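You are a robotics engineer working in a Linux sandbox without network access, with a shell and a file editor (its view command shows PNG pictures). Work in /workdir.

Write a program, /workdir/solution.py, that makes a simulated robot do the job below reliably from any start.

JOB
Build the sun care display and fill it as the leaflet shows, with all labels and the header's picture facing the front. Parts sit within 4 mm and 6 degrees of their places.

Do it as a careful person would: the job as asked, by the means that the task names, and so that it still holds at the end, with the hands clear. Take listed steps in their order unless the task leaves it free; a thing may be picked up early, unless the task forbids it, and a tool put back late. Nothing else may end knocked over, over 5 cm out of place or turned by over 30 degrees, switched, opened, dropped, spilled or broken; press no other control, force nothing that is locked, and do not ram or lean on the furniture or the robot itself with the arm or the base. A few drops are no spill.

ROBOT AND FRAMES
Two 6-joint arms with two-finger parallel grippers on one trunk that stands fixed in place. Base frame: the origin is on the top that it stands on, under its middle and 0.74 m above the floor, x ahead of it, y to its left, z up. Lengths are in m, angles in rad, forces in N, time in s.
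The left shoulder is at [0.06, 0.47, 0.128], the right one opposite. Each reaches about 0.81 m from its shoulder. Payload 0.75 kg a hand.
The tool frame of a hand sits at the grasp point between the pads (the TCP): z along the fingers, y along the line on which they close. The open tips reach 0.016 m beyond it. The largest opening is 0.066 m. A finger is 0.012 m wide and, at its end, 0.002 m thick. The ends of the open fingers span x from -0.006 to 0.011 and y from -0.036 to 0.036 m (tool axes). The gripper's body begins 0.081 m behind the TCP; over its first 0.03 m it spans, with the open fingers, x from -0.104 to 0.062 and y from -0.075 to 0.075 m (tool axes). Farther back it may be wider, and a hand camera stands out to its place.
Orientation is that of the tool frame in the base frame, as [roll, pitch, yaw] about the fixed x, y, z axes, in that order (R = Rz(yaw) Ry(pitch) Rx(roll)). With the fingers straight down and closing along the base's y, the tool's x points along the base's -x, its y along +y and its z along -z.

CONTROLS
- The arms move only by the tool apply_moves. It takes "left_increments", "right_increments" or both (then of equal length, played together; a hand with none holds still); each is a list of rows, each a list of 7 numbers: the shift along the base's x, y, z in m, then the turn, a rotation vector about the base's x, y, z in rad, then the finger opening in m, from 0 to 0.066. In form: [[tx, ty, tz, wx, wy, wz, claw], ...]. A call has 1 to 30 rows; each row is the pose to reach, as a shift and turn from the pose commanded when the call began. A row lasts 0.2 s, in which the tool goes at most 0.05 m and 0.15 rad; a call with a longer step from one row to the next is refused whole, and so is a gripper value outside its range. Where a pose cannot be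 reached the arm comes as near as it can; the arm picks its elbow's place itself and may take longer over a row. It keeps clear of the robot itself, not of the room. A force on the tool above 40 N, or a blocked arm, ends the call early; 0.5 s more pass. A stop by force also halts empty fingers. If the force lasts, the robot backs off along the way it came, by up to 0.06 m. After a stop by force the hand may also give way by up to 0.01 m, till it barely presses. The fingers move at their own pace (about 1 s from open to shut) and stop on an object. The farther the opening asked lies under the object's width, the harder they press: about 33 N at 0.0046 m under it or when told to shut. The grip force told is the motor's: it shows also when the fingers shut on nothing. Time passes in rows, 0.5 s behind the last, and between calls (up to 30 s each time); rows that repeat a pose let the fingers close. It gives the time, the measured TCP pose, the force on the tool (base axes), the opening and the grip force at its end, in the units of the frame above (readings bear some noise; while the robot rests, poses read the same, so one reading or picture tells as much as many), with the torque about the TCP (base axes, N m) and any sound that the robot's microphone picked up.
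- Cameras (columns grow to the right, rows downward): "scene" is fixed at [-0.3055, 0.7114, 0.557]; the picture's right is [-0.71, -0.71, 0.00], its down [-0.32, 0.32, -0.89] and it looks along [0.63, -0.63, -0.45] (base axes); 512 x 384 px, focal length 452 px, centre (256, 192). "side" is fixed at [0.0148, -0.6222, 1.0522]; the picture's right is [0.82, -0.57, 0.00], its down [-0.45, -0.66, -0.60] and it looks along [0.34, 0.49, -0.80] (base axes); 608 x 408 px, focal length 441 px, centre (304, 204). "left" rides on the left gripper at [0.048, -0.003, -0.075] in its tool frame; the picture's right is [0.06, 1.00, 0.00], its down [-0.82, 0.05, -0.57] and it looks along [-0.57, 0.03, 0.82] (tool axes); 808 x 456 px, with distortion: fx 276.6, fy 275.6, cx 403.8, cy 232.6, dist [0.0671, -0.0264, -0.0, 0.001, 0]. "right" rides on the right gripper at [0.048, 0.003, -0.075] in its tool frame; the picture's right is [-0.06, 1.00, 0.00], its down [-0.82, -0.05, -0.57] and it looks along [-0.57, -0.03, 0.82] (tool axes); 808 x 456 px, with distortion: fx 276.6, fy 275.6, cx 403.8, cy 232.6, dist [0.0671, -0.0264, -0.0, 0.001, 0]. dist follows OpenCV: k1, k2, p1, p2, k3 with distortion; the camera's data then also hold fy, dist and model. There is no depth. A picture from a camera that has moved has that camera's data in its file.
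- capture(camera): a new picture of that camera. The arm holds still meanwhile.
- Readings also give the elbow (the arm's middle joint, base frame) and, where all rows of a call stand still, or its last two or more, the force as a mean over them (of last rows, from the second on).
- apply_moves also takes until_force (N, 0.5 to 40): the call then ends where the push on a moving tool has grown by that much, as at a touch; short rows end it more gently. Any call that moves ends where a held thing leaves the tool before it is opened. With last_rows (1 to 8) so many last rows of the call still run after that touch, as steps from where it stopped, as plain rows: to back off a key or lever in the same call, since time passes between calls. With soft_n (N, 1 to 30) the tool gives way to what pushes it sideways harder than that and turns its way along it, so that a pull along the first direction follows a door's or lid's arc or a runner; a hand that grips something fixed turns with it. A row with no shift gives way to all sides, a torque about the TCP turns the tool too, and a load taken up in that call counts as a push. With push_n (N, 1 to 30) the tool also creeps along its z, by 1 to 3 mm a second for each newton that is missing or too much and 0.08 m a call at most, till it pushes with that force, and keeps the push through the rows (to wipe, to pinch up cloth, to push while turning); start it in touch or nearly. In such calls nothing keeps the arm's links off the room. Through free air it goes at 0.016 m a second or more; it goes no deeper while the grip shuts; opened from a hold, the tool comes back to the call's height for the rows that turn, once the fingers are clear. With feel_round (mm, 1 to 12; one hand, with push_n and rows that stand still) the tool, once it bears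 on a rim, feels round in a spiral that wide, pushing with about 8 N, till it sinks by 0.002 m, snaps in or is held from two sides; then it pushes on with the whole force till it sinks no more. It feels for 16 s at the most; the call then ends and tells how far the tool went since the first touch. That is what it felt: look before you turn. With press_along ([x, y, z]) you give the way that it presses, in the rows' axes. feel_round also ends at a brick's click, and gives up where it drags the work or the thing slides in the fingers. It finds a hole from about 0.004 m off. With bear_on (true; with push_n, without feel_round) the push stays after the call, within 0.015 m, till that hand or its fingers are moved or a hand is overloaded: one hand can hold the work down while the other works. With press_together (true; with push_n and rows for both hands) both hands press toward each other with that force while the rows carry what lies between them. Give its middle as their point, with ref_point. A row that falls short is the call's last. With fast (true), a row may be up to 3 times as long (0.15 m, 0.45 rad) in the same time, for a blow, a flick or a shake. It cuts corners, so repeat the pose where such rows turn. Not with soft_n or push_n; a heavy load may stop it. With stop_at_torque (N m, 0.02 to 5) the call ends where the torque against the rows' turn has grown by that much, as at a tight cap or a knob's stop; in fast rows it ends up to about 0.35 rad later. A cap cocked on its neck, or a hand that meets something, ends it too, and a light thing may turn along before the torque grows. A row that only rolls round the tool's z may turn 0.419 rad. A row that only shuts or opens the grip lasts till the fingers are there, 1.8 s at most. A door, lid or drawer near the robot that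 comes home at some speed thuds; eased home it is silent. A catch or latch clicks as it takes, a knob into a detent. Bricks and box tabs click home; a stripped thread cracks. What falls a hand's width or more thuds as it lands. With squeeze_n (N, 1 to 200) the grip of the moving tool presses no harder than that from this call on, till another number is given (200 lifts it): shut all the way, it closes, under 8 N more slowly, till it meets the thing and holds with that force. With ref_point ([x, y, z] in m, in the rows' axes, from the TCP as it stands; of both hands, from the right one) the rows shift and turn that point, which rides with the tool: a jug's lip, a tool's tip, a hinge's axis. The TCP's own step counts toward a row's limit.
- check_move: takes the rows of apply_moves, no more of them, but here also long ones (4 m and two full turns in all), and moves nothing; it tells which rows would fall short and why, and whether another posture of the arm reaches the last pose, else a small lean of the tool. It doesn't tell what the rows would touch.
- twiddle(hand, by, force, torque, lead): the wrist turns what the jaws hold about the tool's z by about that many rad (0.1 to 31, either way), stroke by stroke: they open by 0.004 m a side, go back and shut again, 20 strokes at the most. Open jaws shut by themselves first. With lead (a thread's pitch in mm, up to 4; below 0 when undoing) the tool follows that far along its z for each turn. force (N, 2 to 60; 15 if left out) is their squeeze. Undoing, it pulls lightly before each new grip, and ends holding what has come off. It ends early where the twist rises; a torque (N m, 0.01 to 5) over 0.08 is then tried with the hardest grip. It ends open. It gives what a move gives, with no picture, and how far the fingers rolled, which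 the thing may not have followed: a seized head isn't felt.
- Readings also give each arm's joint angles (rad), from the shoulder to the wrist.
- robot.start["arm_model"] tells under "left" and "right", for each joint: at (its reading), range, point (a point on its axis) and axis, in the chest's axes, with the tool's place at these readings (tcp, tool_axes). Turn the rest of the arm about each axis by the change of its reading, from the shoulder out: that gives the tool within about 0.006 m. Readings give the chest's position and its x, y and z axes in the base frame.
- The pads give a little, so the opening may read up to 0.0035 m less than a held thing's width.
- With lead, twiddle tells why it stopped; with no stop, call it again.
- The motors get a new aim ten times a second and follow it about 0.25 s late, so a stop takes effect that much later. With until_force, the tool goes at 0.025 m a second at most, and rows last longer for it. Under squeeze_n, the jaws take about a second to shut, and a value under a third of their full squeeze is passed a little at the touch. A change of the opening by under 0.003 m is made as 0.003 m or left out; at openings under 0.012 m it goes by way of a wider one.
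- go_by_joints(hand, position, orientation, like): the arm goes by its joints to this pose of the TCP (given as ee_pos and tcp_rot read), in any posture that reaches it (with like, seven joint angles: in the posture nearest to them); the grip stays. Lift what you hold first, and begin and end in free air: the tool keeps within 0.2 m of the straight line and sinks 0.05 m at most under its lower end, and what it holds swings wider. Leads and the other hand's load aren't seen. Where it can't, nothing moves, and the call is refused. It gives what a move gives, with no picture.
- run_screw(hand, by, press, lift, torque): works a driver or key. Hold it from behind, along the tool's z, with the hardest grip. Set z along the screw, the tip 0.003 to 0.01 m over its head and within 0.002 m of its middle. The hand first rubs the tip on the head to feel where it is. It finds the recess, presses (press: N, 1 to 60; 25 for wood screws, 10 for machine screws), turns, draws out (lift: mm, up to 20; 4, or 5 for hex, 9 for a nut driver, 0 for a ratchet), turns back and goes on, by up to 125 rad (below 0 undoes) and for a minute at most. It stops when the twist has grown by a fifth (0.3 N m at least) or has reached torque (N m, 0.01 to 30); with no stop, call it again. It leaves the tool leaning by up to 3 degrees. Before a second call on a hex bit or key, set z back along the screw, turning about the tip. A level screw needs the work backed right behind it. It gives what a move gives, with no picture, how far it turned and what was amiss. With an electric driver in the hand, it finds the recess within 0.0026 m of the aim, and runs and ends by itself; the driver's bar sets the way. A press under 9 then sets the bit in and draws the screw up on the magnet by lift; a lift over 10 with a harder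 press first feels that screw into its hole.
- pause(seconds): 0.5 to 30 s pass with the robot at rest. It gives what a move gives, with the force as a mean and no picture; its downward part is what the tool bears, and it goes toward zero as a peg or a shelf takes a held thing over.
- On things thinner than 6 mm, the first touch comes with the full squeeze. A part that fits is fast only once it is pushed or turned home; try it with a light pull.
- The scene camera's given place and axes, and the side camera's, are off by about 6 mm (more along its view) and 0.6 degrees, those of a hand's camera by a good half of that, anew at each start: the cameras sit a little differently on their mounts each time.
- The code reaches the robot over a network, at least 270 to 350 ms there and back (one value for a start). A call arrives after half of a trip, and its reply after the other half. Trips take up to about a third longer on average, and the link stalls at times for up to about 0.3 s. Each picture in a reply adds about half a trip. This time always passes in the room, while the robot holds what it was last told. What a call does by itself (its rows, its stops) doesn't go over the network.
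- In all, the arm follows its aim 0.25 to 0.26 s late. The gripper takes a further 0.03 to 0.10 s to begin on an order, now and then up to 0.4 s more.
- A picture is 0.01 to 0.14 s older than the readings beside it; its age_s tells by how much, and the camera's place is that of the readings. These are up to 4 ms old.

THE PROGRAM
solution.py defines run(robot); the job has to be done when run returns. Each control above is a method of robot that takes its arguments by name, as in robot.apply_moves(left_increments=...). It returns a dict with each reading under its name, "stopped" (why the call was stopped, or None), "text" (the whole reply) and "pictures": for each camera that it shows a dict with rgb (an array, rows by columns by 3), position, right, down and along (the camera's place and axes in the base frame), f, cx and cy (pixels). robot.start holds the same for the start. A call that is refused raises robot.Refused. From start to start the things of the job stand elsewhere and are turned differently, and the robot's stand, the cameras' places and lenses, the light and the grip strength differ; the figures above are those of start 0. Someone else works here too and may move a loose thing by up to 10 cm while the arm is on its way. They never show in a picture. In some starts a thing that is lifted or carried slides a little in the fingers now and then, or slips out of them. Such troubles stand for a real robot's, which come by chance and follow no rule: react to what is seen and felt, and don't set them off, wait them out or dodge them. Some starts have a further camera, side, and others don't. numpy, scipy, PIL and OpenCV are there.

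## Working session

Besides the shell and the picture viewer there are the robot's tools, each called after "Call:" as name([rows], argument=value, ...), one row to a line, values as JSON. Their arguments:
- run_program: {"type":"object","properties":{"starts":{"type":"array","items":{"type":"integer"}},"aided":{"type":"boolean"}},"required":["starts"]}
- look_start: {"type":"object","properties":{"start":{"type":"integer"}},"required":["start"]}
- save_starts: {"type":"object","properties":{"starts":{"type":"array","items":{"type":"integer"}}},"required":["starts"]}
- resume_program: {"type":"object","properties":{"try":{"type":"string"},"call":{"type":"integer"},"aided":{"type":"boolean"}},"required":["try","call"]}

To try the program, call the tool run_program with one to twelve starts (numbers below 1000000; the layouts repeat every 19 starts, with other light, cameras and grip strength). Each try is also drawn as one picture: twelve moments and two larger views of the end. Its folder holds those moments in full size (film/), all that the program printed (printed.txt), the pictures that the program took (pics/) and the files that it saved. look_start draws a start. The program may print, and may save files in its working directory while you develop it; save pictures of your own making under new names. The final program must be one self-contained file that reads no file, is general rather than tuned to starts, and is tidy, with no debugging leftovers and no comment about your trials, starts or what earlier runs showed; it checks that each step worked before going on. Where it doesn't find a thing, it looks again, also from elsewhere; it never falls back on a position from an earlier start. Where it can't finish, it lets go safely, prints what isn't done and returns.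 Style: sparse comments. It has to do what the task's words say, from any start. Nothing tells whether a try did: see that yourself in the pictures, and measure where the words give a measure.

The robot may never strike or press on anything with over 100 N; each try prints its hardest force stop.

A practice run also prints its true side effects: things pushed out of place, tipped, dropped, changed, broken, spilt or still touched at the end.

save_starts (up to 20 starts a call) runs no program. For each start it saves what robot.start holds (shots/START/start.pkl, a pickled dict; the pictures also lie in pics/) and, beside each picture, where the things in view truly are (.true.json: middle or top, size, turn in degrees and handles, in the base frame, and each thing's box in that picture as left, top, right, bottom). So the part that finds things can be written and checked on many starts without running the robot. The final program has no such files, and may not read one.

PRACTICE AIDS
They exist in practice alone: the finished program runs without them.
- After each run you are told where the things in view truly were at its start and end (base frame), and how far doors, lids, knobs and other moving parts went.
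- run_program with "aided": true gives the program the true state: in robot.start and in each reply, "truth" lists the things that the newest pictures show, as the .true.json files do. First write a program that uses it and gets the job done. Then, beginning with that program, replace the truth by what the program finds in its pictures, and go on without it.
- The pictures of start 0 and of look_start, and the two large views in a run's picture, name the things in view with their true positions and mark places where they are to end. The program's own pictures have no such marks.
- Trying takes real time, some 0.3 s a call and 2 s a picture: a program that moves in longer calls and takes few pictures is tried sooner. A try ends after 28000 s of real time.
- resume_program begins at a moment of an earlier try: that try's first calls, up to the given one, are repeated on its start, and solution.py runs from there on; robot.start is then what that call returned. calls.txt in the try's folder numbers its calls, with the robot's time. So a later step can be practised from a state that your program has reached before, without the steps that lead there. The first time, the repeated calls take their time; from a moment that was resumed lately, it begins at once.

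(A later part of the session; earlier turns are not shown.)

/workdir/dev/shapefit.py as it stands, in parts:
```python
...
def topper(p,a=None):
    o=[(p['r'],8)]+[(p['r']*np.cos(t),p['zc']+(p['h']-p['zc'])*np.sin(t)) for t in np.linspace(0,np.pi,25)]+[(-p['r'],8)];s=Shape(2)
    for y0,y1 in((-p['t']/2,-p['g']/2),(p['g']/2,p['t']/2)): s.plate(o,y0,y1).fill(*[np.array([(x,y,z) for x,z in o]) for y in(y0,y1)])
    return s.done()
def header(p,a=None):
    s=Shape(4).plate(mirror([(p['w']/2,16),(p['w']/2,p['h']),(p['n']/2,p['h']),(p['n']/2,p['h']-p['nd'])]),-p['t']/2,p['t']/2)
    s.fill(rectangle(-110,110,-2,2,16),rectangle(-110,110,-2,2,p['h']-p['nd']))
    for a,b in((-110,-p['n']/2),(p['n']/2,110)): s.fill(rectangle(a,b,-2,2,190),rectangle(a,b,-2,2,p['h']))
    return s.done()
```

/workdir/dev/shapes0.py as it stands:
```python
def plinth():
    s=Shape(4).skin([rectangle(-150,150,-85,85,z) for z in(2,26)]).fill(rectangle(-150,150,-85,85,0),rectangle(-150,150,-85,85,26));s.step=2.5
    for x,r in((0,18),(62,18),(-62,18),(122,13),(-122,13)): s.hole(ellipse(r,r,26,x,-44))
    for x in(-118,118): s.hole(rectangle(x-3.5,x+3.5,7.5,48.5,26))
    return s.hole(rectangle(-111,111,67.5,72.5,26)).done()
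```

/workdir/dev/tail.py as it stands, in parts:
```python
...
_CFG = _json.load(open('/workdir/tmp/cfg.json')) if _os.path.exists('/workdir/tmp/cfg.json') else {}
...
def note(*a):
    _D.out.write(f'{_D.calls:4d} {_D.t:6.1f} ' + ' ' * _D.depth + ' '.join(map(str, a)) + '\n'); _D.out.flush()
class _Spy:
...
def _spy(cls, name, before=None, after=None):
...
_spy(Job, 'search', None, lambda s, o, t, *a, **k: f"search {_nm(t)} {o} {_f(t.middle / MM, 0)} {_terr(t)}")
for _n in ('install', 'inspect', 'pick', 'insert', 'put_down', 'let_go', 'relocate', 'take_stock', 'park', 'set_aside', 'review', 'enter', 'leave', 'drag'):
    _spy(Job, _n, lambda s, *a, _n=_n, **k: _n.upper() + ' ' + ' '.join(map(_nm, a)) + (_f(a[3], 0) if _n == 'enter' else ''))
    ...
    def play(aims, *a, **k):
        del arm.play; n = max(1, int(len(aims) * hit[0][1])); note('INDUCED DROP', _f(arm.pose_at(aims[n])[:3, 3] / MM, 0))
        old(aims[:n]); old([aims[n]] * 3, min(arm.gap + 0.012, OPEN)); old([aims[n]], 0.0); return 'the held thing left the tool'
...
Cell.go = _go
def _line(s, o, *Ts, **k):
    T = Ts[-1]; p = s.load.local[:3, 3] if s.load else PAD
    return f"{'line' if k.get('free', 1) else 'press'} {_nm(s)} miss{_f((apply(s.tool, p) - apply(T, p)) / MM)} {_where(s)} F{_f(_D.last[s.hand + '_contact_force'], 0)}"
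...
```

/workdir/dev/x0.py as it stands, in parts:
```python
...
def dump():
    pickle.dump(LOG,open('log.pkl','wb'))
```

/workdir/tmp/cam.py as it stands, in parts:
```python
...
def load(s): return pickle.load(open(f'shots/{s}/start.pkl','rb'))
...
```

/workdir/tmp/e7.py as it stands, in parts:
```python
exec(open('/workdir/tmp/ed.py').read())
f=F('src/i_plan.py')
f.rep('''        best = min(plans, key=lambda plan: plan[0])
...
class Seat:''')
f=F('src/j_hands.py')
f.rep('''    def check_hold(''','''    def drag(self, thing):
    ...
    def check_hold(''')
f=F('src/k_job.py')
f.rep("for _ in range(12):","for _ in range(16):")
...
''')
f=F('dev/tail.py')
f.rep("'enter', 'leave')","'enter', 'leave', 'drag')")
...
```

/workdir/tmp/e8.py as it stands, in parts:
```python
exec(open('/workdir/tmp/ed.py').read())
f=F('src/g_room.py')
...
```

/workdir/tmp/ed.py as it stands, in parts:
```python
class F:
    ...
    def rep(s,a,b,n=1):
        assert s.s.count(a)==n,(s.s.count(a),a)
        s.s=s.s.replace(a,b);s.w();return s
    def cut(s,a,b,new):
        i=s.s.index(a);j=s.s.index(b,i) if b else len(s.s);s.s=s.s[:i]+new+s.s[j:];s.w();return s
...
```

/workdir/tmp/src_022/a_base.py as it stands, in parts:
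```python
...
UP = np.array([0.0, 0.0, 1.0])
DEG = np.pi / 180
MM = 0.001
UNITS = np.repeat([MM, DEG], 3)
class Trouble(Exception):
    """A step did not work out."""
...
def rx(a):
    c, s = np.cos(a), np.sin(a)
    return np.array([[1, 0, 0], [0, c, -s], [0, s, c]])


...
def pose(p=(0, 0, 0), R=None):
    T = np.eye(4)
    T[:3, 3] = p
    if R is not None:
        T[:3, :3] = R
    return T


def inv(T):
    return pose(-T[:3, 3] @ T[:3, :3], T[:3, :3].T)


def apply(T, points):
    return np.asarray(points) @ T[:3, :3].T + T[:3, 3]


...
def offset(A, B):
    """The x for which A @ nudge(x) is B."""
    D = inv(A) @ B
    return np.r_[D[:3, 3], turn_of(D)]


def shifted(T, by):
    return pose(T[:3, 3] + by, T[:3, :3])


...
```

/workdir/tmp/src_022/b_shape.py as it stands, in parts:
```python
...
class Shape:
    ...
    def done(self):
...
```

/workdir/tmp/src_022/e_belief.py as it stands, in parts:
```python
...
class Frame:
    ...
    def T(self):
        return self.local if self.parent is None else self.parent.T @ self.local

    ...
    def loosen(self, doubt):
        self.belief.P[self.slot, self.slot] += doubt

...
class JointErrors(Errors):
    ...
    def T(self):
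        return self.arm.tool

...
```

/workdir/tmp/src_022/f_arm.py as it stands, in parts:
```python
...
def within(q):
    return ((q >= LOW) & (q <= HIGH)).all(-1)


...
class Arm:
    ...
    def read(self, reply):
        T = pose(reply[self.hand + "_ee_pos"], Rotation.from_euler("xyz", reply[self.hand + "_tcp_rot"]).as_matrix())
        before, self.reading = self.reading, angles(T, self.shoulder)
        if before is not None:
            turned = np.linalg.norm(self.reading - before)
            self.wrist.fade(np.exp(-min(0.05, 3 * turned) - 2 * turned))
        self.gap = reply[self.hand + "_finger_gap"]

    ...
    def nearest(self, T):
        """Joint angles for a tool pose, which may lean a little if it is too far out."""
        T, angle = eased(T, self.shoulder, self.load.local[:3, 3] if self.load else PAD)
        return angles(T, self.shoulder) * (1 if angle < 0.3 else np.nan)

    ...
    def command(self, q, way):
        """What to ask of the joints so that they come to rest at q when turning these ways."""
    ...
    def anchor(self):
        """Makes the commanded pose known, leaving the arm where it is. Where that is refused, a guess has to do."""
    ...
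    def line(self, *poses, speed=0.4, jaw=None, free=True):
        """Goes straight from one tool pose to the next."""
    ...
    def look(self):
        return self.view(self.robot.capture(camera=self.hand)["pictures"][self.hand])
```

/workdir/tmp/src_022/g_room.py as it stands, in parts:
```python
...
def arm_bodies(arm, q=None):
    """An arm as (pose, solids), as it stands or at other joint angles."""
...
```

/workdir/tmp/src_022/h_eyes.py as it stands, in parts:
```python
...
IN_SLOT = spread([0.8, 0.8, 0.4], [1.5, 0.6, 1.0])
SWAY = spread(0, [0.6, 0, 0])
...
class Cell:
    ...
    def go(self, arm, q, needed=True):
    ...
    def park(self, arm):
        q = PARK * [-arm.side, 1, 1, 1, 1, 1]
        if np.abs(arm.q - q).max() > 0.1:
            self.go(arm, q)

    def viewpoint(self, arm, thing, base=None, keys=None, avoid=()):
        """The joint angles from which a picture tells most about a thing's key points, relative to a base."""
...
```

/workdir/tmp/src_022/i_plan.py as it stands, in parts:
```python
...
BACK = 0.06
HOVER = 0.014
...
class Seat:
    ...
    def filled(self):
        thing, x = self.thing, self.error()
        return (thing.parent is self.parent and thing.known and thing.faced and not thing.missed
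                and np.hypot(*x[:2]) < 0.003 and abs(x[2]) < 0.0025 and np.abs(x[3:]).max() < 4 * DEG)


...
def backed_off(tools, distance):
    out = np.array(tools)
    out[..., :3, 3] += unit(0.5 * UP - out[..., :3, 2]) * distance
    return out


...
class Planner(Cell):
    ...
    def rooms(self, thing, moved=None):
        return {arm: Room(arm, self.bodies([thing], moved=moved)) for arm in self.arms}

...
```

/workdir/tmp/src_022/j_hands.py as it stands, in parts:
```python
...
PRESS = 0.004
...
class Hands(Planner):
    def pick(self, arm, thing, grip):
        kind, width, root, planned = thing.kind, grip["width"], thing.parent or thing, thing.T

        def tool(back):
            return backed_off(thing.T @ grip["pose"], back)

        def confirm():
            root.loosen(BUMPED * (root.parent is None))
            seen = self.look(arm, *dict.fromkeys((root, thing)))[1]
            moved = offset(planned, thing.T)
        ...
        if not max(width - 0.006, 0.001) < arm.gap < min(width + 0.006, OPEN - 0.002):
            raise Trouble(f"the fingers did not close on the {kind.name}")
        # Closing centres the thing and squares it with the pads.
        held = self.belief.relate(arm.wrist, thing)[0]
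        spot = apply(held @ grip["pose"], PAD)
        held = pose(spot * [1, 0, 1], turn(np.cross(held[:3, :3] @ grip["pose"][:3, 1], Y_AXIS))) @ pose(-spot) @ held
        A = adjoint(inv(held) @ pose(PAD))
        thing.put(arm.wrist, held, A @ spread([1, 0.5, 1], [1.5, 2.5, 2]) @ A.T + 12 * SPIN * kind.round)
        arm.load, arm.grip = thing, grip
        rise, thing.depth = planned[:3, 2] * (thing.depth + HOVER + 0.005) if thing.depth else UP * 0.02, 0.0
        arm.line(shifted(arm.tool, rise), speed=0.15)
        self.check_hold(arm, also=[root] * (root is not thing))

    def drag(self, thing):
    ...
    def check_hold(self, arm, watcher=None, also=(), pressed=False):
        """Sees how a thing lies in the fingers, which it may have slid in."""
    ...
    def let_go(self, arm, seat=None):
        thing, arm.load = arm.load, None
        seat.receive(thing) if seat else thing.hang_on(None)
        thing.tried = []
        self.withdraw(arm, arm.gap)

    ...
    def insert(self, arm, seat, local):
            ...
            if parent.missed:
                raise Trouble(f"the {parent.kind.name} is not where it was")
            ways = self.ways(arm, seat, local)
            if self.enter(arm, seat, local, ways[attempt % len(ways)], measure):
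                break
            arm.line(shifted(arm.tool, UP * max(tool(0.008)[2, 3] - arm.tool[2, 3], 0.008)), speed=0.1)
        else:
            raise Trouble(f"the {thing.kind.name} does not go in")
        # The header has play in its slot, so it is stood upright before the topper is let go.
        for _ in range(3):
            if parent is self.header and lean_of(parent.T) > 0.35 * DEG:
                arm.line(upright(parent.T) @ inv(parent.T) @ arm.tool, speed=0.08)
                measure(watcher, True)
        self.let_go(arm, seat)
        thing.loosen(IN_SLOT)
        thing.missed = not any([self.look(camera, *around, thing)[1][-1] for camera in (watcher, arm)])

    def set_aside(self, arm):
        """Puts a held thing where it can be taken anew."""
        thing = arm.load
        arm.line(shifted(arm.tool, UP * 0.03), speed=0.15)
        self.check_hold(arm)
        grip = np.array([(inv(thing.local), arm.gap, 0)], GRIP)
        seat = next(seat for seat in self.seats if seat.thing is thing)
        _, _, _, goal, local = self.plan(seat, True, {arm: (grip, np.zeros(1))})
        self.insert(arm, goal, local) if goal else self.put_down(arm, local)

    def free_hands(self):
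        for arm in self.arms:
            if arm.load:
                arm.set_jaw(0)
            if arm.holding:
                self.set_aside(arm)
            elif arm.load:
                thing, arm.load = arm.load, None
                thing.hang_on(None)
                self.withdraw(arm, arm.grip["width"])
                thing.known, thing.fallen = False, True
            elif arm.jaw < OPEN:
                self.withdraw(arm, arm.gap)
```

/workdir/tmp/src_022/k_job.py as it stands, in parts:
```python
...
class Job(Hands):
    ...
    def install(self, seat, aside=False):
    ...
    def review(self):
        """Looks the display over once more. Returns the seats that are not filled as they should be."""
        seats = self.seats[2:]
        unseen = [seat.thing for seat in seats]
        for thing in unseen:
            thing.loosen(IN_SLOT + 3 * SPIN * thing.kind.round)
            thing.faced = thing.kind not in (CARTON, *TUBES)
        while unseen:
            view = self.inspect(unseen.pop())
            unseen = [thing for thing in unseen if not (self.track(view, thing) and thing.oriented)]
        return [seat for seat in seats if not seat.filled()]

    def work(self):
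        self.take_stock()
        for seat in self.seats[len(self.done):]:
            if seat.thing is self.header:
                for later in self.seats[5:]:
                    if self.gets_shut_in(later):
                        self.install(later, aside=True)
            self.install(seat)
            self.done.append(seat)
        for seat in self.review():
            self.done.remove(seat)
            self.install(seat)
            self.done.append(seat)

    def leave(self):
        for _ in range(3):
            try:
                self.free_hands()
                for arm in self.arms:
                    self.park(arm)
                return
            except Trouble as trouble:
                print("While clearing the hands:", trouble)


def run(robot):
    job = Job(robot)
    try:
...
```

```bash
cd /workdir && cat tmp/ed.py && cat > tmp/e1.py <<'E'
exec(open('/workdir/tmp/ed.py').read())
f=F('src/i_plan.py')
f.rep("and np.hypot(*x[:2]) < 0.003 and abs(x[2]) < 0.0025 and np.abs(x[3:]).max() < 4 * DEG)","and (np.abs(x) < [3.5, 3.5, 2.5, 4, 4, 4] * UNITS).all())")
f=F('src/j_hands.py')
f.rep("""    def pick(self, arm, thing, grip):
        kind, width""","""    def grasp(self, arm, thing, grip):
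        kind, width""")
f.rep("""        arm.load, arm.grip = thing, grip
        rise, thing.depth = planned[:3, 2] * (thing.depth + HOVER + 0.005) if thing.depth else UP * 0.02, 0.0
        arm.line(shifted(arm.tool, rise), speed=0.15)
        self.check_hold(arm, also=[root] * (root is not thing))
""","""        arm.load, arm.grip, thing.depth = thing, grip, 0.0

    def pick(self, arm, thing, grip):
        below, rise = thing.parent, thing.T[:3, 2] * (thing.depth + HOVER + 0.005) if thing.depth else UP * 0.02
        self.grasp(arm, thing, grip)
        arm.line(shifted(arm.tool, rise), speed=0.15)
        self.check_hold(arm, also=[below] if below else [])
""")
f.cut("        # The header has play in its slot, so it is stood upright","        self.let_go(arm, seat)\n        thing.loosen(IN_SLOT)","""        if parent is self.header:
            self.plumb(arm)
""")
f.rep("""    def set_aside(self, arm):""","""    def sight_header(self, arm, avoid=()):
        \"\"\"Brings a camera to where it shows best how the header leans.\"\"\"
        self.header.loosen(4 * SWAY)
        q = self.viewpoint(arm, self.header, self.plinth, np.outer((0, 0.2), UP), avoid)
        if q is not None:
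            self.go(arm, q, needed=False)

    def plumb(self, arm):
        \"\"\"Stands the header upright by the held topper, since it has play in its slot.\"\"\"
        self.sight_header(arm.other, arm_bodies(arm, arm.nearest(backed_off(arm.tool, BACK))))
        for _ in range(4):
            self.check_hold(arm, arm.other, (self.plinth, self.header), True)
            lean = offset(self.plinth.T, self.header.T)[3]
            if abs(lean) < 0.25 * DEG:
                return
            arm.line(self.header.T @ pose(R=rx(-lean)) @ inv(self.header.T) @ arm.tool, speed=0.08)

    def set_aside(self, arm):""")
f=F('src/k_job.py')
f.rep("        seats = self.seats[2:]\n","        seats = self.seats[4:]\n")
f.rep("""    def work(self):""","""    def straighten(self):
        \"\"\"Rights the header if it has come to lean, leaving the topper on it.\"\"\"
        seat = self.seats[4]
        for attempt in range(4):
            leans = []
            for arm in self.arms:
                self.park(arm.other)
                self.sight_header(arm)
                self.look(arm, self.plinth, self.header, self.topper)
                leans.append(abs(offset(self.plinth.T, self.header.T)[3]))
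                if leans[0] < 0.35 * DEG:
                    return
            if min(leans) < 0.55 * DEG:
                return
            takes = self.takes(self.topper, self.rooms(self.topper))
            arm = min(self.arms, key=lambda a: takes[a][1].min(initial=99))
            with suppress(Trouble, IndexError):
                self.topper.failed.append((arm, takes[arm][0][0]))
                self.grasp(arm, self.topper, takes[arm][0][0])
                self.plumb(arm)
            self.let_go(arm, seat) if arm.load else self.free_hands()
        raise Trouble("the header keeps leaning")

    def work(self):""")
f.rep("""            self.install(seat)
            self.done.append(seat)

    def leave""","""            self.install(seat)
            self.done.append(seat)
        self.straighten()

    def leave""")
E
python3 tmp/e1.py; sed -n '/def insert/,/def sight_header/p' src/j_hands.py | tail -12
```

```text
class F:
    def __init__(s,p): s.p='/workdir/'+p;s.s=open(s.p).read()
    def rep(s,a,b,n=1):
        assert s.s.count(a)==n,(s.s.count(a),a)
        s.s=s.s.replace(a,b);s.w();return s
    def cut(s,a,b,new):
        i=s.s.index(a);j=s.s.index(b,i) if b else len(s.s);s.s=s.s[:i]+new+s.s[j:];s.w();return s
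    def w(s): open(s.p,'w').write(s.s)
            if self.enter(arm, seat, local, ways[attempt % len(ways)], measure):
                break
            arm.line(shifted(arm.tool, UP * max(tool(0.008)[2, 3] - arm.tool[2, 3], 0.008)), speed=0.1)
        else:
            raise Trouble(f"the {thing.kind.name} does not go in")
        if parent is self.header:
            self.plumb(arm)
        self.let_go(arm, seat)
        thing.loosen(IN_SLOT)
        thing.missed = not any([self.look(camera, *around, thing)[1][-1] for camera in (watcher, arm)])

    def sight_header(self, arm, avoid=()):
```

```bash
cd /workdir && cat > tmp/e2.py <<'E'
exec(open('/workdir/tmp/ed.py').read())
f=F('src/k_job.py')
f.cut("    def straighten(self):","    def work(self):","""    def header_leans(self):
        for arm, limit in zip(self.arms, (0.35, 0.55)):
            self.park(arm.other)
            self.sight_header(arm)
            self.look(arm, self.plinth, self.header, self.topper)
            if abs(self.lean()) < limit * DEG:
                return False
        return True

    def straighten(self):
        \"\"\"Rights the header if it has come to lean, leaving the topper on it.\"\"\"
        for _ in range(4):
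            if not self.header_leans():
                return
            takes = self.takes(self.topper, self.rooms(self.topper))
            arm = min(self.arms, key=lambda a: takes[a][1].min(initial=np.inf))
            for grip in takes[arm][0][:1]:
                self.topper.failed.append((arm, grip))
                with suppress(Trouble):
                    self.grasp(arm, self.topper, grip)
                    self.plumb(arm)
            self.let_go(arm, self.seats[4]) if arm.load else self.free_hands()
        raise Trouble("the header keeps leaning")

""")
f.cut("    def leave(self):","\n\ndef run","""    def leave(self):
        for attempt in range(4):
            try:
                for arm in self.arms:
                    if arm.holding and attempt > 1:
                        self.lower(arm)
                self.free_hands()
                for arm in self.arms:
                    self.park(arm)
                return
            except Trouble as trouble:
                print("While clearing the hands:", trouble)
""")
f=F('src/j_hands.py')
f.rep("""            lean = offset(self.plinth.T, self.header.T)[3]
            if abs(lean) < 0.25 * DEG:
                return
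            arm.line(self.header.T @ pose(R=rx(-lean)) @""","""            if abs(self.lean()) < 0.25 * DEG:
                return
            arm.line(self.header.T @ pose(R=rx(-self.lean())) @""")
f.rep("""    def sight_header(self""","""    def lean(self):
        return offset(self.plinth.T, self.header.T)[3]

    def sight_header(self""")
f.rep("""    def free_hands(self):""","""    def lower(self, arm):
        \"\"\"Sets a held thing on whatever is below it.\"\"\"
        drop = apply(arm.load.T, arm.load.kind.hull)[:, 2].min() + PRESS
        path = [arm.nearest(shifted(arm.tool, -UP * drop * share)) for share in np.linspace(0.05, 1, 20)]
        arm.anchor()
        arm.play([arm.command(q, 0) for q in path if within(q)], until_force=12)
        self.let_go(arm)

    def free_hands(self):""")
f=F('dev/tail.py')
f.rep("'leave', 'drag'):","'leave', 'drag', 'straighten', 'plumb', 'lower'):")
f.rep("def _line(s, o","""_oldplumb = Job.plumb
def _plumb(s, arm):
    k = _CFG.get('lean', {}).pop(_START, 0)
    if not k: return _oldplumb(s, arm)
    _oldplumb(s, arm); note('INDUCED LEAN'); arm.line(shifted(arm.tool, np.array([k * MM, 0, 0])), speed=0.08)
Job.plumb = _plumb
_spy(Job, 'lean', None, lambda s, o: f'lean {o / DEG:.2f}')
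def _line(s, o""")
E
python3 tmp/e2.py; python3 - <<'E'
import json,random
random.seed(5)
plan={32:[0,5,8],33:[1,6,11],34:[4,7,9],35:[0,10,12],36:[2,5,9],37:[1,7,11],38:[4,6,8],39:[5,10,12],40:[0,7,9],41:[4,8,11],42:[1,6,10],43:[5,7,9,12]}
cfg={'drop':{str(s):[[i,round(random.uniform(.05,.7),2)] for i in v] for s,v in plan.items()},'lean':{'32':7,'35':-7,'37':-6,'39':6,'43':-7}}
json.dump(cfg,open('/workdir/tmp/cfg.json','w'));print(cfg)
E
./build.sh dev/tail.py; python3 dev/dry.py 5
```

```text
{'drop': {'32': [[0, 0.45], [5, 0.53], [8, 0.57]], '33': [[1, 0.66], [6, 0.53], [11, 0.65]], '34': [[4, 0.07], [7, 0.35], [9, 0.66]], '35': [[0, 0.47], [10, 0.64], [12, 0.12]], '36': [[2, 0.35], [5, 0.21], [9, 0.4]], '37': [[1, 0.42], [7, 0.06], [11, 0.19]], '38': [[4, 0.23], [6, 0.65], [8, 0.55]], '39': [[5, 0.15], [10, 0.57], [12, 0.14]], '40': [[0, 0.45], [7, 0.13], [9, 0.05]], '41': [[4, 0.62], [8, 0.19], [11, 0.19]], '42': [[1, 0.69], [6, 0.62], [10, 0.24]], '43': [[5, 0.67], [7, 0.4], [9, 0.49], [12, 0.18]]}, 'lean': {'32': 7, '35': -7, '37': -6, '39': 6, '43': -7}}
5 867s p205 cpu74 sup:Lw56 sup:L she:Rx-42 hea:L top:L gre:R car:Rw60 whi:R* whi:R yel:R ora:R blu:R lip:R lip:R
```

Call:
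run_program(starts=[32,33,34,35,36,37,38,39,40,41,42,43], aided=true)

```text
start 32: the program ran to its end; ended at 2098 s after 824 calls; force stops 0; side effects: none; picture: runs/023_start32/film.png
truly, at the start (base frame, m): shelf support middle [0.354, 0.434, 0.044], turned -107.0 degrees; shelf support middle [0.337, 0.377, 0.044], turned -107.0 degrees; display shelf middle [0.083, -0.192, 0.007], turned 85.0 degrees; header board middle [0.52, 0.178, 0.108], turned -62.0 degrees; sun topper middle [0.309, 0.286, 0.04], turned -107.0 degrees; yellow tester tube middle [0.45, -0.38, 0.056], turned -107.0 degrees; orange tester tube middle [0.285, -0.304, 0.056], turned 119.0 degrees; blue tester tube middle [0.358, -0.22, 0.056], turned 58.0 degrees; green tester bottle middle [0.444, -0.026, 0.044], turned 103.0 degrees; white tester bottle middle [0.371, -0.376, 0.044], turned 0.0 degrees; cooling mask carton middle [0.252, -0.423, 0.041], turned 128.0 degrees; lip balm stick middle [0.404, -0.438, 0.035], turned -2.0 degrees; lip balm stick middle [0.278, -0.226, 0.035], turned 106.0 degrees; display plinth middle [0.285, 0.03, 0.013], turned -90.0 degrees; leaflet middle [0.605, -0.307, 0.133], turned -89.0 degrees; slotted board holder middle [0.523, 0.179, 0.011], turned -62.0 degrees
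truly, at the end (base frame, m): shelf support middle [0.313, -0.088, 0.048], turned 90.0 degrees; shelf support middle [0.313, 0.148, 0.048], turned -90.0 degrees; display shelf middle [0.312, 0.03, 0.073], turned -90.0 degrees; header board middle [0.355, 0.029, 0.109], turned -90.0 degrees; sun topper middle [0.355, 0.029, 0.211], turned 90.0 degrees; yellow tester tube middle [0.24, 0.092, 0.07], turned -90.0 degrees; orange tester tube middle [0.241, 0.031, 0.07], turned -90.0 degrees; blue tester tube middle [0.241, -0.031, 0.07], turned -91.0 degrees; green tester bottle middle [0.312, 0.102, 0.115], turned -90.0 degrees; white tester bottle middle [0.313, -0.042, 0.115], turned -90.0 degrees; cooling mask carton middle [0.312, 0.029, 0.112], turned -90.0 degrees; lip balm stick middle [0.241, -0.091, 0.049], turned 55.0 degrees; lip balm stick middle [0.242, 0.152, 0.049], turned 98.0 degrees; slotted part holder middle [0.328, 0.348, 0.011], turned -107.0 degrees; pink rugby ball middle [0.579, 0.493, 0.056], turned 93.0 degrees
TROUBLE:10 ENTER:17 RELOCATE:4 left the:0 INDUCED:4 DRAG:0 calls 824 pics 331 t 2098 cpu 319 done 13

start 33: the program ran to its end; ended at 1115 s after 206 calls; force stops 0; side effects: none; picture: runs/023_start33/film.png
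truly, at the start (base frame, m): shelf support middle [0.277, 0.358, 0.044], turned -81.0 degrees; shelf support middle [0.287, 0.299, 0.044], turned -81.0 degrees; display shelf middle [0.108, -0.305, 0.007], turned -5.0 degrees; header board middle [0.471, 0.076, 0.108], turned -70.0 degrees; sun topper middle [0.302, 0.205, 0.04], turned -81.0 degrees; yellow tester tube middle [0.409, -0.233, 0.056], turned -83.0 degrees; orange tester tube middle [0.471, -0.276, 0.056], turned -177.0 degrees; blue tester tube middle [0.44, -0.348, 0.056], turned 95.0 degrees; green tester bottle middle [0.386, -0.508, 0.044], turned 58.0 degrees; white tester bottle middle [0.436, -0.092, 0.044], turned -143.0 degrees; cooling mask carton middle [0.51, -0.145, 0.041], turned -11.0 degrees; lip balm stick middle [0.292, -0.426, 0.035], turned -124.0 degrees; lip balm stick middle [0.138, -0.199, 0.035], turned -94.0 degrees; display plinth middle [0.285, -0.07, 0.013], turned -90.0 degrees; slotted part holder middle [0.292, 0.27, 0.011], turned -81.0 degrees; slotted board holder middle [0.475, 0.078, 0.011], turned -70.0 degrees
truly, at the end (base frame, m): shelf support middle [0.313, -0.188, 0.048], turned -90.0 degrees; shelf support middle [0.213, 0.151, 0.028], turned 50.0 degrees; display shelf middle [0.108, -0.305, 0.007], turned -5.0 degrees; header board middle [0.471, 0.076, 0.108], turned -70.0 degrees; sun topper middle [0.302, 0.205, 0.04], turned -81.0 degrees; yellow tester tube middle [0.409, -0.233, 0.056], turned -83.0 degrees; orange tester tube middle [0.471, -0.276, 0.056], turned -177.0 degrees; blue tester tube middle [0.44, -0.348, 0.056], turned 95.0 degrees; green tester bottle middle [0.386, -0.508, 0.044], turned 58.0 degrees; white tester bottle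 middle [0.436, -0.092, 0.044], turned -143.0 degrees; cooling mask carton middle [0.51, -0.145, 0.041], turned -11.0 degrees; lip balm stick middle [0.292, -0.426, 0.035], turned -124.0 degrees; lip balm stick middle [0.138, -0.199, 0.035], turned -94.0 degrees; leaflet middle [0.614, -0.42, 0.133], turned -90.0 degrees; sun stick carton middle [0.19, 0.8, 0.009], turned 7.0 degrees
Stopped because the support is not in its place: the support cannot be made out. Not done: support, shelf, header, topper, green bottle, carton, white bottle, yellow tube, orange tube, blue tube, lip balm, lip balm
TROUBLE:20 ENTER:1 RELOCATE:6 left the:0 INDUCED:1 DRAG:3 calls 206 pics 85 t 1115 cpu 626 done 1

start 34: the program ran to its end; ended at 1689 s after 692 calls; force stops 0; side effects: none; picture: runs/023_start34/film.png
truly, at the start (base frame, m): shelf support middle [0.444, 0.38, 0.044], turned -102.0 degrees; shelf support middle [0.432, 0.321, 0.044], turned -102.0 degrees; display shelf middle [0.326, -0.407, 0.007], turned -164.0 degrees; header board middle [0.579, 0.128, 0.108], turned -90.0 degrees; sun topper middle [0.412, 0.228, 0.04], turned -102.0 degrees; yellow tester tube middle [0.501, -0.426, 0.056], turned -86.0 degrees; orange tester tube middle [0.422, -0.261, 0.056], turned -135.0 degrees; blue tester tube middle [0.494, -0.528, 0.056], turned -27.0 degrees; green tester bottle middle [0.511, -0.246, 0.044], turned 39.0 degrees; white tester bottle middle [0.572, -0.092, 0.044], turned 8.0 degrees; cooling mask carton middle [0.127, -0.22, 0.041], turned -74.0 degrees; lip balm stick middle [0.353, -0.215, 0.035], turned -60.0 degrees; lip balm stick middle [0.201, 0.033, 0.035], turned -58.0 degrees; display plinth middle [0.335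, -0.02, 0.013], turned -90.0 degrees; slotted part holder middle [0.426, 0.292, 0.011], turned -102.0 degrees; slotted board holder middle [0.583, 0.128, 0.011], turned -90.0 degrees
truly, at the end (base frame, m): shelf support middle [0.363, -0.138, 0.048], turned -90.0 degrees; shelf support middle [0.363, 0.098, 0.048], turned -90.0 degrees; display shelf middle [0.362, -0.019, 0.073], turned -90.0 degrees; header board middle [0.405, -0.02, 0.109], turned -90.0 degrees; sun topper middle [0.405, -0.019, 0.211], turned 90.0 degrees; yellow tester tube middle [0.291, 0.043, 0.07], turned -90.0 degrees; orange tester tube middle [0.291, -0.019, 0.07], turned -90.0 degrees; blue tester tube middle [0.29, -0.082, 0.07], turned -90.0 degrees; green tester bottle middle [0.361, 0.053, 0.115], turned -91.0 degrees; white tester bottle middle [0.362, -0.092, 0.115], turned -91.0 degrees; cooling mask carton middle [0.361, -0.019, 0.112], turned -90.0 degrees; lip balm stick middle [0.29, -0.141, 0.049], turned -61.0 degrees; lip balm stick middle [0.291, 0.102, 0.049], turned -19.0 degrees
TROUBLE:4 ENTER:16 RELOCATE:3 left the:0 INDUCED:3 DRAG:0 calls 692 pics 286 t 1689 cpu 279 done 13

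start 35: the program ran to its end; ended at 1898 s after 749 calls; force stops 0; side effects: none; picture: runs/023_start35/film.png
truly, at the start (base frame, m): shelf support middle [0.248, 0.335, 0.044], turned -79.0 degrees; shelf support middle [0.259, 0.276, 0.044], turned -79.0 degrees; display shelf middle [0.256, -0.509, 0.007], turned 79.0 degrees; header board middle [0.573, 0.055, 0.108], turned -112.0 degrees; sun topper middle [0.277, 0.183, 0.04], turned -79.0 degrees; yellow tester tube middle [0.398, -0.441, 0.056], turned 6.0 degrees; orange tester tube middle [0.412, -0.583, 0.056], turned 17.0 degrees; blue tester tube middle [0.14, -0.079, 0.056], turned -120.0 degrees; green tester bottle middle [0.432, -0.517, 0.044], turned 80.0 degrees; white tester bottle middle [0.215, -0.323, 0.044], turned 144.0 degrees; cooling mask carton middle [0.341, -0.278, 0.041], turned -141.0 degrees; lip balm stick middle [0.412, -0.358, 0.035], turned 135.0 degrees; lip balm stick middle [0.487, -0.191, 0.035], turned 141.0 degrees; display plinth middle [0.335, -0.07, 0.013], turned -90.0 degrees; slotted part holder middle [0.265, 0.247, 0.011], turned -79.0 degrees; slotted board holder middle [0.577, 0.054, 0.011], turned -112.0 degrees
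truly, at the end (base frame, m): shelf support middle [0.363, -0.188, 0.048], turned 90.0 degrees; shelf support middle [0.363, 0.048, 0.048], turned -90.0 degrees; display shelf middle [0.364, -0.069, 0.073], turned 90.0 degrees; header board middle [0.405, -0.07, 0.109], turned -90.0 degrees; sun topper middle [0.405, -0.07, 0.211], turned -90.0 degrees; yellow tester tube middle [0.291, -0.008, 0.07], turned -90.0 degrees; orange tester tube middle [0.292, -0.069, 0.07], turned -90.0 degrees; blue tester tube middle [0.291, -0.131, 0.07], turned -90.0 degrees; green tester bottle middle [0.364, 0.003, 0.115], turned -91.0 degrees; white tester bottle middle [0.364, -0.14, 0.115], turned -90.0 degrees; cooling mask carton middle [0.364, -0.068, 0.112], turned -90.0 degrees; lip balm stick middle [0.291, -0.191, 0.049], turned -72.0 degrees; lip balm stick middle [0.291, 0.052, 0.049], turned 130.0 degrees; sun stick carton middle [0.24, 0.8, 0.009], turned 7.0 degrees
TROUBLE:6 ENTER:18 RELOCATE:3 left the:0 INDUCED:4 DRAG:0 calls 749 pics 305 t 1898 cpu 281 done 13

start 36: the program ran to its end; ended at 3207 s after 1056 calls; force stops 0; side effects: none; picture: runs/023_start36/film.png
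truly, at the start (base frame, m): shelf support middle [0.261, 0.501, 0.044], turned -94.0 degrees; shelf support middle [0.256, 0.441, 0.044], turned -94.0 degrees; display shelf middle [0.267, -0.234, 0.007], turned -88.0 degrees; header board middle [0.557, 0.266, 0.108], turned -98.0 degrees; sun topper middle [0.249, 0.346, 0.04], turned -94.0 degrees; yellow tester tube middle [0.388, -0.356, 0.056], turned -34.0 degrees; orange tester tube middle [0.513, 0.039, 0.056], turned -40.0 degrees; blue tester tube middle [0.454, -0.271, 0.056], turned -33.0 degrees; green tester bottle middle [0.388, -0.158, 0.044], turned 63.0 degrees; white tester bottle middle [0.156, -0.295, 0.044], turned -152.0 degrees; cooling mask carton middle [0.344, -0.272, 0.041], turned 72.0 degrees; lip balm stick middle [0.5, -0.185, 0.035], turned 104.0 degrees; lip balm stick middle [0.185, 0.025, 0.035], turned 146.0 degrees; display plinth middle [0.335, 0.08, 0.013], turned -90.0 degrees; slotted part holder middle [0.254, 0.411, 0.011], turned -94.0 degrees; slotted board holder middle [0.561, 0.266, 0.011], turned -98.0 degrees
truly, at the end (base frame, m): shelf support middle [0.363, -0.038, 0.048], turned -90.0 degrees; shelf support middle [0.363, 0.198, 0.048], turned -90.0 degrees; display shelf middle [0.364, 0.079, 0.073], turned -90.0 degrees; header board middle [0.405, 0.08, 0.109], turned -90.0 degrees; sun topper middle [0.405, 0.079, 0.211], turned 90.0 degrees; yellow tester tube middle [0.292, 0.141, 0.07], turned -90.0 degrees; orange tester tube middle [0.533, -0.062, 0.017], turned -137.0 degrees; blue tester tube middle [0.454, -0.271, 0.056], turned -33.0 degrees; green tester bottle middle [0.364, 0.151, 0.115], turned -89.0 degrees; white tester bottle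 middle [0.364, 0.007, 0.115], turned -91.0 degrees; cooling mask carton middle [0.365, 0.079, 0.112], turned -90.0 degrees; lip balm stick middle [0.5, -0.185, 0.035], turned 104.0 degrees; lip balm stick middle [0.185, 0.025, 0.035], turned 146.0 degrees; slotted part holder middle [0.254, 0.411, 0.011], turned -94.0 degrees
Stopped because the orange tube is not in its place: the orange tube is nowhere to be seen. Not done: orange tube, blue tube, lip balm, lip balm
TROUBLE:20 ENTER:11 RELOCATE:23 left the:0 INDUCED:3 DRAG:0 calls 1056 pics 463 t 3207 cpu 679 done 9

start 37: the program ran to its end; ended at 2550 s after 410 calls; force stops 0; side effects: none; picture: runs/023_start37/film.png
truly, at the start (base frame, m): shelf support middle [0.304, 0.375, 0.044], turned -94.0 degrees; shelf support middle [0.3, 0.316, 0.044], turned -94.0 degrees; display shelf middle [0.365, -0.444, 0.007], turned -10.0 degrees; header board middle [0.512, 0.2, 0.108], turned -80.0 degrees; sun topper middle [0.294, 0.221, 0.04], turned -94.0 degrees; yellow tester tube middle [0.214, -0.299, 0.056], turned -17.0 degrees; orange tester tube middle [0.555, -0.003, 0.056], turned -91.0 degrees; blue tester tube middle [0.16, -0.078, 0.056], turned 114.0 degrees; green tester bottle middle [0.423, -0.244, 0.044], turned -42.0 degrees; white tester bottle middle [0.546, -0.073, 0.044], turned -93.0 degrees; cooling mask carton middle [0.197, -0.157, 0.041], turned 154.0 degrees; lip balm stick middle [0.367, -0.549, 0.035], turned 154.0 degrees; lip balm stick middle [0.336, -0.271, 0.035], turned -58.0 degrees; display plinth middle [0.335, -0.02, 0.013], turned -90.0 degrees; slotted part holder middle [0.298, 0.286, 0.011], turned -94.0 degrees; slotted board holder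 middle [0.516, 0.2, 0.011], turned -80.0 degrees
truly, at the end (base frame, m): shelf support middle [0.363, -0.138, 0.048], turned -90.0 degrees; shelf support middle [0.375, 0.231, 0.036], turned -14.0 degrees; display shelf middle [0.365, -0.444, 0.007], turned -10.0 degrees; header board middle [0.512, 0.2, 0.108], turned -80.0 degrees; sun topper middle [0.294, 0.221, 0.04], turned -94.0 degrees; yellow tester tube middle [0.214, -0.299, 0.056], turned -17.0 degrees; orange tester tube middle [0.555, -0.003, 0.056], turned -91.0 degrees; blue tester tube middle [0.16, -0.078, 0.056], turned 114.0 degrees; green tester bottle middle [0.423, -0.244, 0.044], turned -42.0 degrees; white tester bottle middle [0.546, -0.073, 0.044], turned -93.0 degrees; cooling mask carton middle [0.197, -0.157, 0.041], turned 154.0 degrees; lip balm stick middle [0.367, -0.549, 0.035], turned 154.0 degrees; lip balm stick middle [0.336, -0.271, 0.035], turned -58.0 degrees; slotted part holder middle [0.298, 0.286, 0.011], turned -94.0 degrees
Stopped because the support is not in its place: there is no grip for the support. Not done: support, shelf, header, topper, green bottle, carton, white bottle, yellow tube, orange tube, blue tube, lip balm, lip balm
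TROUBLE:30 ENTER:1 RELOCATE:19 left the:0 INDUCED:1 DRAG:13 calls 410 pics 185 t 2549 cpu 1676 done 1

start 38: the program ran to its end; ended at 1964 s after 759 calls; force stops 2, the hardest at 45 N; side effects: none; picture: runs/023_start38/film.png
truly, at the start (base frame, m): shelf support middle [0.328, 0.494, 0.044], turned -122.0 degrees; shelf support middle [0.296, 0.444, 0.044], turned -122.0 degrees; display shelf middle [0.083, -0.23, 0.007], turned -124.0 degrees; header board middle [0.591, 0.223, 0.108], turned -106.0 degrees; sun topper middle [0.245, 0.364, 0.04], turned -122.0 degrees; yellow tester tube middle [0.423, -0.422, 0.056], turned 146.0 degrees; orange tester tube middle [0.624, 0.022, 0.056], turned -39.0 degrees; blue tester tube middle [0.456, -0.125, 0.056], turned -18.0 degrees; green tester bottle middle [0.445, -0.222, 0.044], turned 175.0 degrees; white tester bottle middle [0.529, -0.053, 0.044], turned -69.0 degrees; cooling mask carton middle [0.433, -0.298, 0.041], turned 39.0 degrees; lip balm stick middle [0.518, -0.301, 0.035], turned 109.0 degrees; lip balm stick middle [0.382, -0.122, 0.035], turned -55.0 degrees; display plinth middle [0.335, 0.08, 0.013], turned -90.0 degrees; slotted part holder middle [0.28, 0.418, 0.011], turned -122.0 degrees; slotted board holder middle [0.595, 0.222, 0.011], turned -106.0 degrees
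truly, at the end (base frame, m): shelf support middle [0.363, -0.038, 0.048], turned -90.0 degrees; shelf support middle [0.363, 0.198, 0.048], turned 90.0 degrees; display shelf middle [0.364, 0.08, 0.073], turned 90.0 degrees; header board middle [0.403, 0.079, 0.109], turned -90.0 degrees; sun topper middle [0.401, 0.08, 0.211], turned -90.0 degrees; yellow tester tube middle [0.29, 0.142, 0.07], turned -90.0 degrees; orange tester tube middle [0.292, 0.08, 0.07], turned -90.0 degrees; blue tester tube middle [0.291, 0.019, 0.07], turned -90.0 degrees; green tester bottle middle [0.363, 0.153, 0.115], turned -91.0 degrees; white tester bottle middle [0.364, 0.009, 0.115], turned -89.0 degrees; cooling mask carton middle [0.363, 0.08, 0.112], turned -90.0 degrees; lip balm stick middle [0.291, -0.042, 0.049], turned 148.0 degrees; lip balm stick middle [0.291, 0.201, 0.049], turned -60.0 degrees; slotted part holder middle [0.28, 0.419, 0.011], turned -122.0 degrees
TROUBLE:8 ENTER:14 RELOCATE:4 left the:0 INDUCED:3 DRAG:2 calls 759 pics 299 t 1964 cpu 295 done 13

start 39: the program ran to its end; ended at 1719 s after 684 calls; force stops 0; side effects: none; picture: runs/023_start39/film.png
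truly, at the start (base frame, m): shelf support middle [0.363, 0.461, 0.044], turned -87.0 degrees; shelf support middle [0.366, 0.401, 0.044], turned -87.0 degrees; display shelf middle [0.15, -0.124, 0.007], turned -96.0 degrees; header board middle [0.59, 0.229, 0.108], turned -72.0 degrees; sun topper middle [0.372, 0.307, 0.04], turned -87.0 degrees; yellow tester tube middle [0.464, -0.306, 0.056], turned -136.0 degrees; orange tester tube middle [0.506, -0.156, 0.056], turned 95.0 degrees; blue tester tube middle [0.306, -0.206, 0.056], turned 37.0 degrees; green tester bottle middle [0.48, -0.004, 0.044], turned -136.0 degrees; white tester bottle middle [0.456, -0.376, 0.044], turned -79.0 degrees; cooling mask carton middle [0.438, -0.181, 0.041], turned -108.0 degrees; lip balm stick middle [0.271, -0.354, 0.035], turned 145.0 degrees; lip balm stick middle [0.473, -0.079, 0.035], turned -104.0 degrees; display plinth middle [0.335, 0.08, 0.013], turned -90.0 degrees; slotted part holder middle [0.368, 0.371, 0.011], turned -87.0 degrees; leaflet middle [0.664, -0.27, 0.133], turned -90.0 degrees
truly, at the end (base frame, m): shelf support middle [0.363, -0.038, 0.048], turned 90.0 degrees; shelf support middle [0.363, 0.198, 0.048], turned 90.0 degrees; display shelf middle [0.364, 0.08, 0.073], turned -90.0 degrees; header board middle [0.405, 0.08, 0.109], turned -90.0 degrees; sun topper middle [0.405, 0.08, 0.211], turned -90.0 degrees; yellow tester tube middle [0.29, 0.142, 0.07], turned -90.0 degrees; orange tester tube middle [0.291, 0.081, 0.07], turned -90.0 degrees; blue tester tube middle [0.291, 0.019, 0.07], turned -90.0 degrees; green tester bottle middle [0.364, 0.151, 0.115], turned -89.0 degrees; white tester bottle middle [0.365, 0.008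, 0.115], turned -90.0 degrees; cooling mask carton middle [0.363, 0.079, 0.112], turned -90.0 degrees; lip balm stick middle [0.291, -0.042, 0.049], turned -139.0 degrees; lip balm stick middle [0.292, 0.202, 0.049], turned 29.0 degrees; slotted part holder middle [0.367, 0.372, 0.011], turned -87.0 degrees
TROUBLE:3 ENTER:14 RELOCATE:3 left the:0 INDUCED:4 DRAG:0 calls 684 pics 275 t 1719 cpu 261 done 13

start 40: the program ran to its end; ended at 2330 s after 870 calls; force stops 0; side effects: none; picture: runs/023_start40/film.png
truly, at the start (base frame, m): shelf support middle [0.314, 0.482, 0.044], turned -97.0 degrees; shelf support middle [0.307, 0.422, 0.044], turned -97.0 degrees; display shelf middle [0.212, -0.305, 0.007], turned -76.0 degrees; header board middle [0.629, 0.139, 0.108], turned -83.0 degrees; sun topper middle [0.295, 0.328, 0.04], turned -97.0 degrees; yellow tester tube middle [0.397, -0.453, 0.056], turned -174.0 degrees; orange tester tube middle [0.421, -0.365, 0.056], turned 130.0 degrees; blue tester tube middle [0.159, -0.058, 0.056], turned -45.0 degrees; green tester bottle middle [0.416, -0.26, 0.044], turned -121.0 degrees; white tester bottle middle [0.505, 0.003, 0.044], turned 179.0 degrees; cooling mask carton middle [0.57, -0.044, 0.041], turned -121.0 degrees; lip balm stick middle [0.483, -0.15, 0.035], turned 172.0 degrees; lip balm stick middle [0.32, -0.249, 0.035], turned -132.0 degrees; display plinth middle [0.335, 0.03, 0.013], turned -90.0 degrees; slotted part holder middle [0.303, 0.392, 0.011], turned -97.0 degrees; slotted board holder middle [0.632, 0.139, 0.011], turned -83.0 degrees
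truly, at the end (base frame, m): shelf support middle [0.363, -0.088, 0.048], turned -90.0 degrees; shelf support middle [0.363, 0.148, 0.048], turned -90.0 degrees; display shelf middle [0.364, 0.03, 0.073], turned 90.0 degrees; header board middle [0.405, 0.029, 0.109], turned -90.0 degrees; sun topper middle [0.405, 0.029, 0.211], turned 91.0 degrees; yellow tester tube middle [0.292, 0.092, 0.07], turned -90.0 degrees; orange tester tube middle [0.292, 0.03, 0.07], turned -90.0 degrees; blue tester tube middle [0.291, -0.031, 0.07], turned -90.0 degrees; green tester bottle middle [0.364, 0.102, 0.115], turned -91.0 degrees; white tester bottle middle [0.364, -0.042, 0.115], turned -90.0 degrees; cooling mask carton middle [0.363, 0.03, 0.112], turned -90.0 degrees; lip balm stick middle [0.291, 0.151, 0.049], turned 0.0 degrees; lip balm stick middle [0.291, -0.092, 0.049], turned -110.0 degrees; slotted part holder middle [0.303, 0.392, 0.011], turned -97.0 degrees
TROUBLE:11 ENTER:14 RELOCATE:6 left the:0 INDUCED:3 DRAG:7 calls 870 pics 333 t 2330 cpu 363 done 13

start 41: the program ran to its end; ended at 1736 s after 679 calls; force stops 0; side effects: none; picture: runs/023_start41/film.png
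truly, at the start (base frame, m): shelf support middle [0.287, 0.37, 0.044], turned -77.0 degrees; shelf support middle [0.301, 0.312, 0.044], turned -77.0 degrees; display shelf middle [0.299, -0.581, 0.007], turned -175.0 degrees; header board middle [0.493, 0.042, 0.108], turned -109.0 degrees; sun topper middle [0.323, 0.22, 0.04], turned -77.0 degrees; yellow tester tube middle [0.333, -0.325, 0.056], turned -88.0 degrees; orange tester tube middle [0.175, -0.343, 0.056], turned -54.0 degrees; blue tester tube middle [0.43, -0.21, 0.056], turned -158.0 degrees; green tester bottle middle [0.402, -0.282, 0.044], turned -2.0 degrees; white tester bottle middle [0.466, -0.138, 0.044], turned 40.0 degrees; cooling mask carton middle [0.432, -0.409, 0.041], turned -82.0 degrees; lip balm stick middle [0.296, -0.467, 0.035], turned -85.0 degrees; lip balm stick middle [0.107, -0.125, 0.035], turned -143.0 degrees; slotted board holder middle [0.497, 0.041, 0.011], turned -109.0 degrees; display plinth middle [0.285, -0.07, 0.013], turned -90.0 degrees; slotted part holder middle [0.308, 0.283, 0.011], turned -77.0 degrees
truly, at the end (base frame, m): shelf support middle [0.313, -0.188, 0.048], turned -90.0 degrees; shelf support middle [0.313, 0.048, 0.048], turned 90.0 degrees; display shelf middle [0.314, -0.069, 0.073], turned 90.0 degrees; header board middle [0.355, -0.07, 0.109], turned -90.0 degrees; sun topper middle [0.355, -0.071, 0.211], turned 90.0 degrees; yellow tester tube middle [0.241, -0.009, 0.07], turned -90.0 degrees; orange tester tube middle [0.241, -0.069, 0.07], turned -89.0 degrees; blue tester tube middle [0.241, -0.131, 0.07], turned -88.0 degrees; green tester bottle middle [0.313, 0.004, 0.115], turned -91.0 degrees; white tester bottle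 middle [0.315, -0.141, 0.115], turned -90.0 degrees; cooling mask carton middle [0.314, -0.068, 0.112], turned -90.0 degrees; lip balm stick middle [0.242, -0.192, 0.049], turned 124.0 degrees; lip balm stick middle [0.24, 0.052, 0.049], turned 144.0 degrees; leaflet middle [0.609, -0.418, 0.133], turned -91.0 degrees; slotted part holder middle [0.307, 0.282, 0.011], turned -76.0 degrees; sun stick carton middle [0.19, 0.8, 0.009], turned 7.0 degrees
TROUBLE:5 ENTER:15 RELOCATE:3 left the:0 INDUCED:3 DRAG:2 calls 679 pics 268 t 1736 cpu 270 done 13

start 42: the program ran to its end; ended at 1154 s after 296 calls; force stops 0; side effects: none; picture: runs/023_start42/film.png
truly, at the start (base frame, m): shelf support middle [0.213, 0.512, 0.044], turned -75.0 degrees; shelf support middle [0.229, 0.454, 0.044], turned -75.0 degrees; display shelf middle [0.282, -0.343, 0.007], turned -91.0 degrees; header board middle [0.615, 0.17, 0.108], turned -71.0 degrees; sun topper middle [0.253, 0.362, 0.04], turned -75.0 degrees; yellow tester tube middle [0.175, -0.31, 0.056], turned -151.0 degrees; orange tester tube middle [0.4, -0.137, 0.056], turned 50.0 degrees; blue tester tube middle [0.208, -0.123, 0.056], turned -52.0 degrees; green tester bottle middle [0.503, -0.242, 0.044], turned 134.0 degrees; white tester bottle middle [0.427, -0.382, 0.044], turned 96.0 degrees; cooling mask carton middle [0.434, -0.314, 0.041], turned 164.0 degrees; lip balm stick middle [0.486, -0.385, 0.035], turned 139.0 degrees; lip balm stick middle [0.437, -0.22, 0.035], turned 163.0 degrees; display plinth middle [0.335, 0.08, 0.013], turned -90.0 degrees; slotted part holder middle [0.237, 0.425, 0.011], turned -75.0 degrees; slotted board holder middle [0.618, 0.172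, 0.011], turned -71.0 degrees
truly, at the end (base frame, m): shelf support middle [0.363, -0.038, 0.048], turned 90.0 degrees; shelf support middle [0.372, 0.218, 0.062], turned -89.0 degrees; display shelf middle [0.282, -0.343, 0.007], turned -91.0 degrees; header board middle [0.615, 0.17, 0.108], turned -71.0 degrees; sun topper middle [0.253, 0.362, 0.04], turned -75.0 degrees; yellow tester tube middle [0.175, -0.31, 0.056], turned -151.0 degrees; orange tester tube middle [0.4, -0.137, 0.056], turned 50.0 degrees; blue tester tube middle [0.208, -0.123, 0.056], turned -52.0 degrees; green tester bottle middle [0.503, -0.242, 0.044], turned 134.0 degrees; white tester bottle middle [0.427, -0.382, 0.044], turned 96.0 degrees; cooling mask carton middle [0.434, -0.314, 0.041], turned 164.0 degrees; lip balm stick middle [0.486, -0.385, 0.035], turned 139.0 degrees; lip balm stick middle [0.437, -0.22, 0.035], turned 163.0 degrees; slotted part holder middle [0.236, 0.425, 0.011], turned -75.0 degrees
Stopped because the support is not in its place: there is no grip for the support. Not done: support, shelf, header, topper, green bottle, carton, white bottle, yellow tube, orange tube, blue tube, lip balm, lip balm
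TROUBLE:32 ENTER:1 RELOCATE:15 left the:0 INDUCED:1 DRAG:15 calls 296 pics 126 t 1154 cpu 489 done 1

start 43: the program ran to its end; ended at 2541 s after 940 calls; force stops 0; side effects: none; picture: runs/023_start43/film.png
truly, at the start (base frame, m): shelf support middle [0.36, 0.402, 0.044], turned -80.0 degrees; shelf support middle [0.37, 0.343, 0.044], turned -80.0 degrees; display shelf middle [0.078, -0.229, 0.007], turned -114.0 degrees; header board middle [0.518, 0.176, 0.108], turned -91.0 degrees; sun topper middle [0.387, 0.249, 0.04], turned -80.0 degrees; yellow tester tube middle [0.269, -0.458, 0.056], turned -124.0 degrees; orange tester tube middle [0.442, -0.266, 0.056], turned 136.0 degrees; blue tester tube middle [0.433, -0.4, 0.056], turned 96.0 degrees; green tester bottle middle [0.325, -0.244, 0.044], turned 65.0 degrees; white tester bottle middle [0.486, -0.029, 0.044], turned 146.0 degrees; cooling mask carton middle [0.326, -0.335, 0.041], turned -74.0 degrees; lip balm stick middle [0.412, -0.131, 0.035], turned 77.0 degrees; lip balm stick middle [0.404, -0.195, 0.035], turned 55.0 degrees; display plinth middle [0.285, -0.02, 0.013], turned -90.0 degrees; slotted part holder middle [0.376, 0.313, 0.011], turned -80.0 degrees; slotted board holder middle [0.522, 0.176, 0.011], turned -91.0 degrees
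truly, at the end (base frame, m): shelf support middle [0.313, -0.138, 0.048], turned -90.0 degrees; shelf support middle [0.313, 0.098, 0.048], turned -90.0 degrees; display shelf middle [0.313, -0.02, 0.073], turned 90.0 degrees; header board middle [0.355, -0.02, 0.109], turned -90.0 degrees; sun topper middle [0.355, -0.019, 0.211], turned -90.0 degrees; yellow tester tube middle [0.24, 0.042, 0.07], turned -91.0 degrees; orange tester tube middle [0.241, -0.019, 0.07], turned -90.0 degrees; blue tester tube middle [0.241, -0.081, 0.07], turned -89.0 degrees; green tester bottle middle [0.312, 0.052, 0.115], turned -89.0 degrees; white tester bottle middle [0.313, -0.092, 0.115], turned -91.0 degrees; cooling mask carton middle [0.312, -0.02, 0.112], turned -90.0 degrees; lip balm stick middle [0.241, 0.101, 0.049], turned -17.0 degrees; lip balm stick middle [0.242, -0.142, 0.049], turned -45.0 degrees; pink rugby ball middle [0.58, 0.44, 0.056], turned 93.0 degrees; slotted part holder middle [0.375, 0.313, 0.011], turned -80.0 degrees
TROUBLE:10 ENTER:17 RELOCATE:8 left the:1 INDUCED:5 DRAG:3 calls 940 pics 368 t 2541 cpu 366 done 13
```

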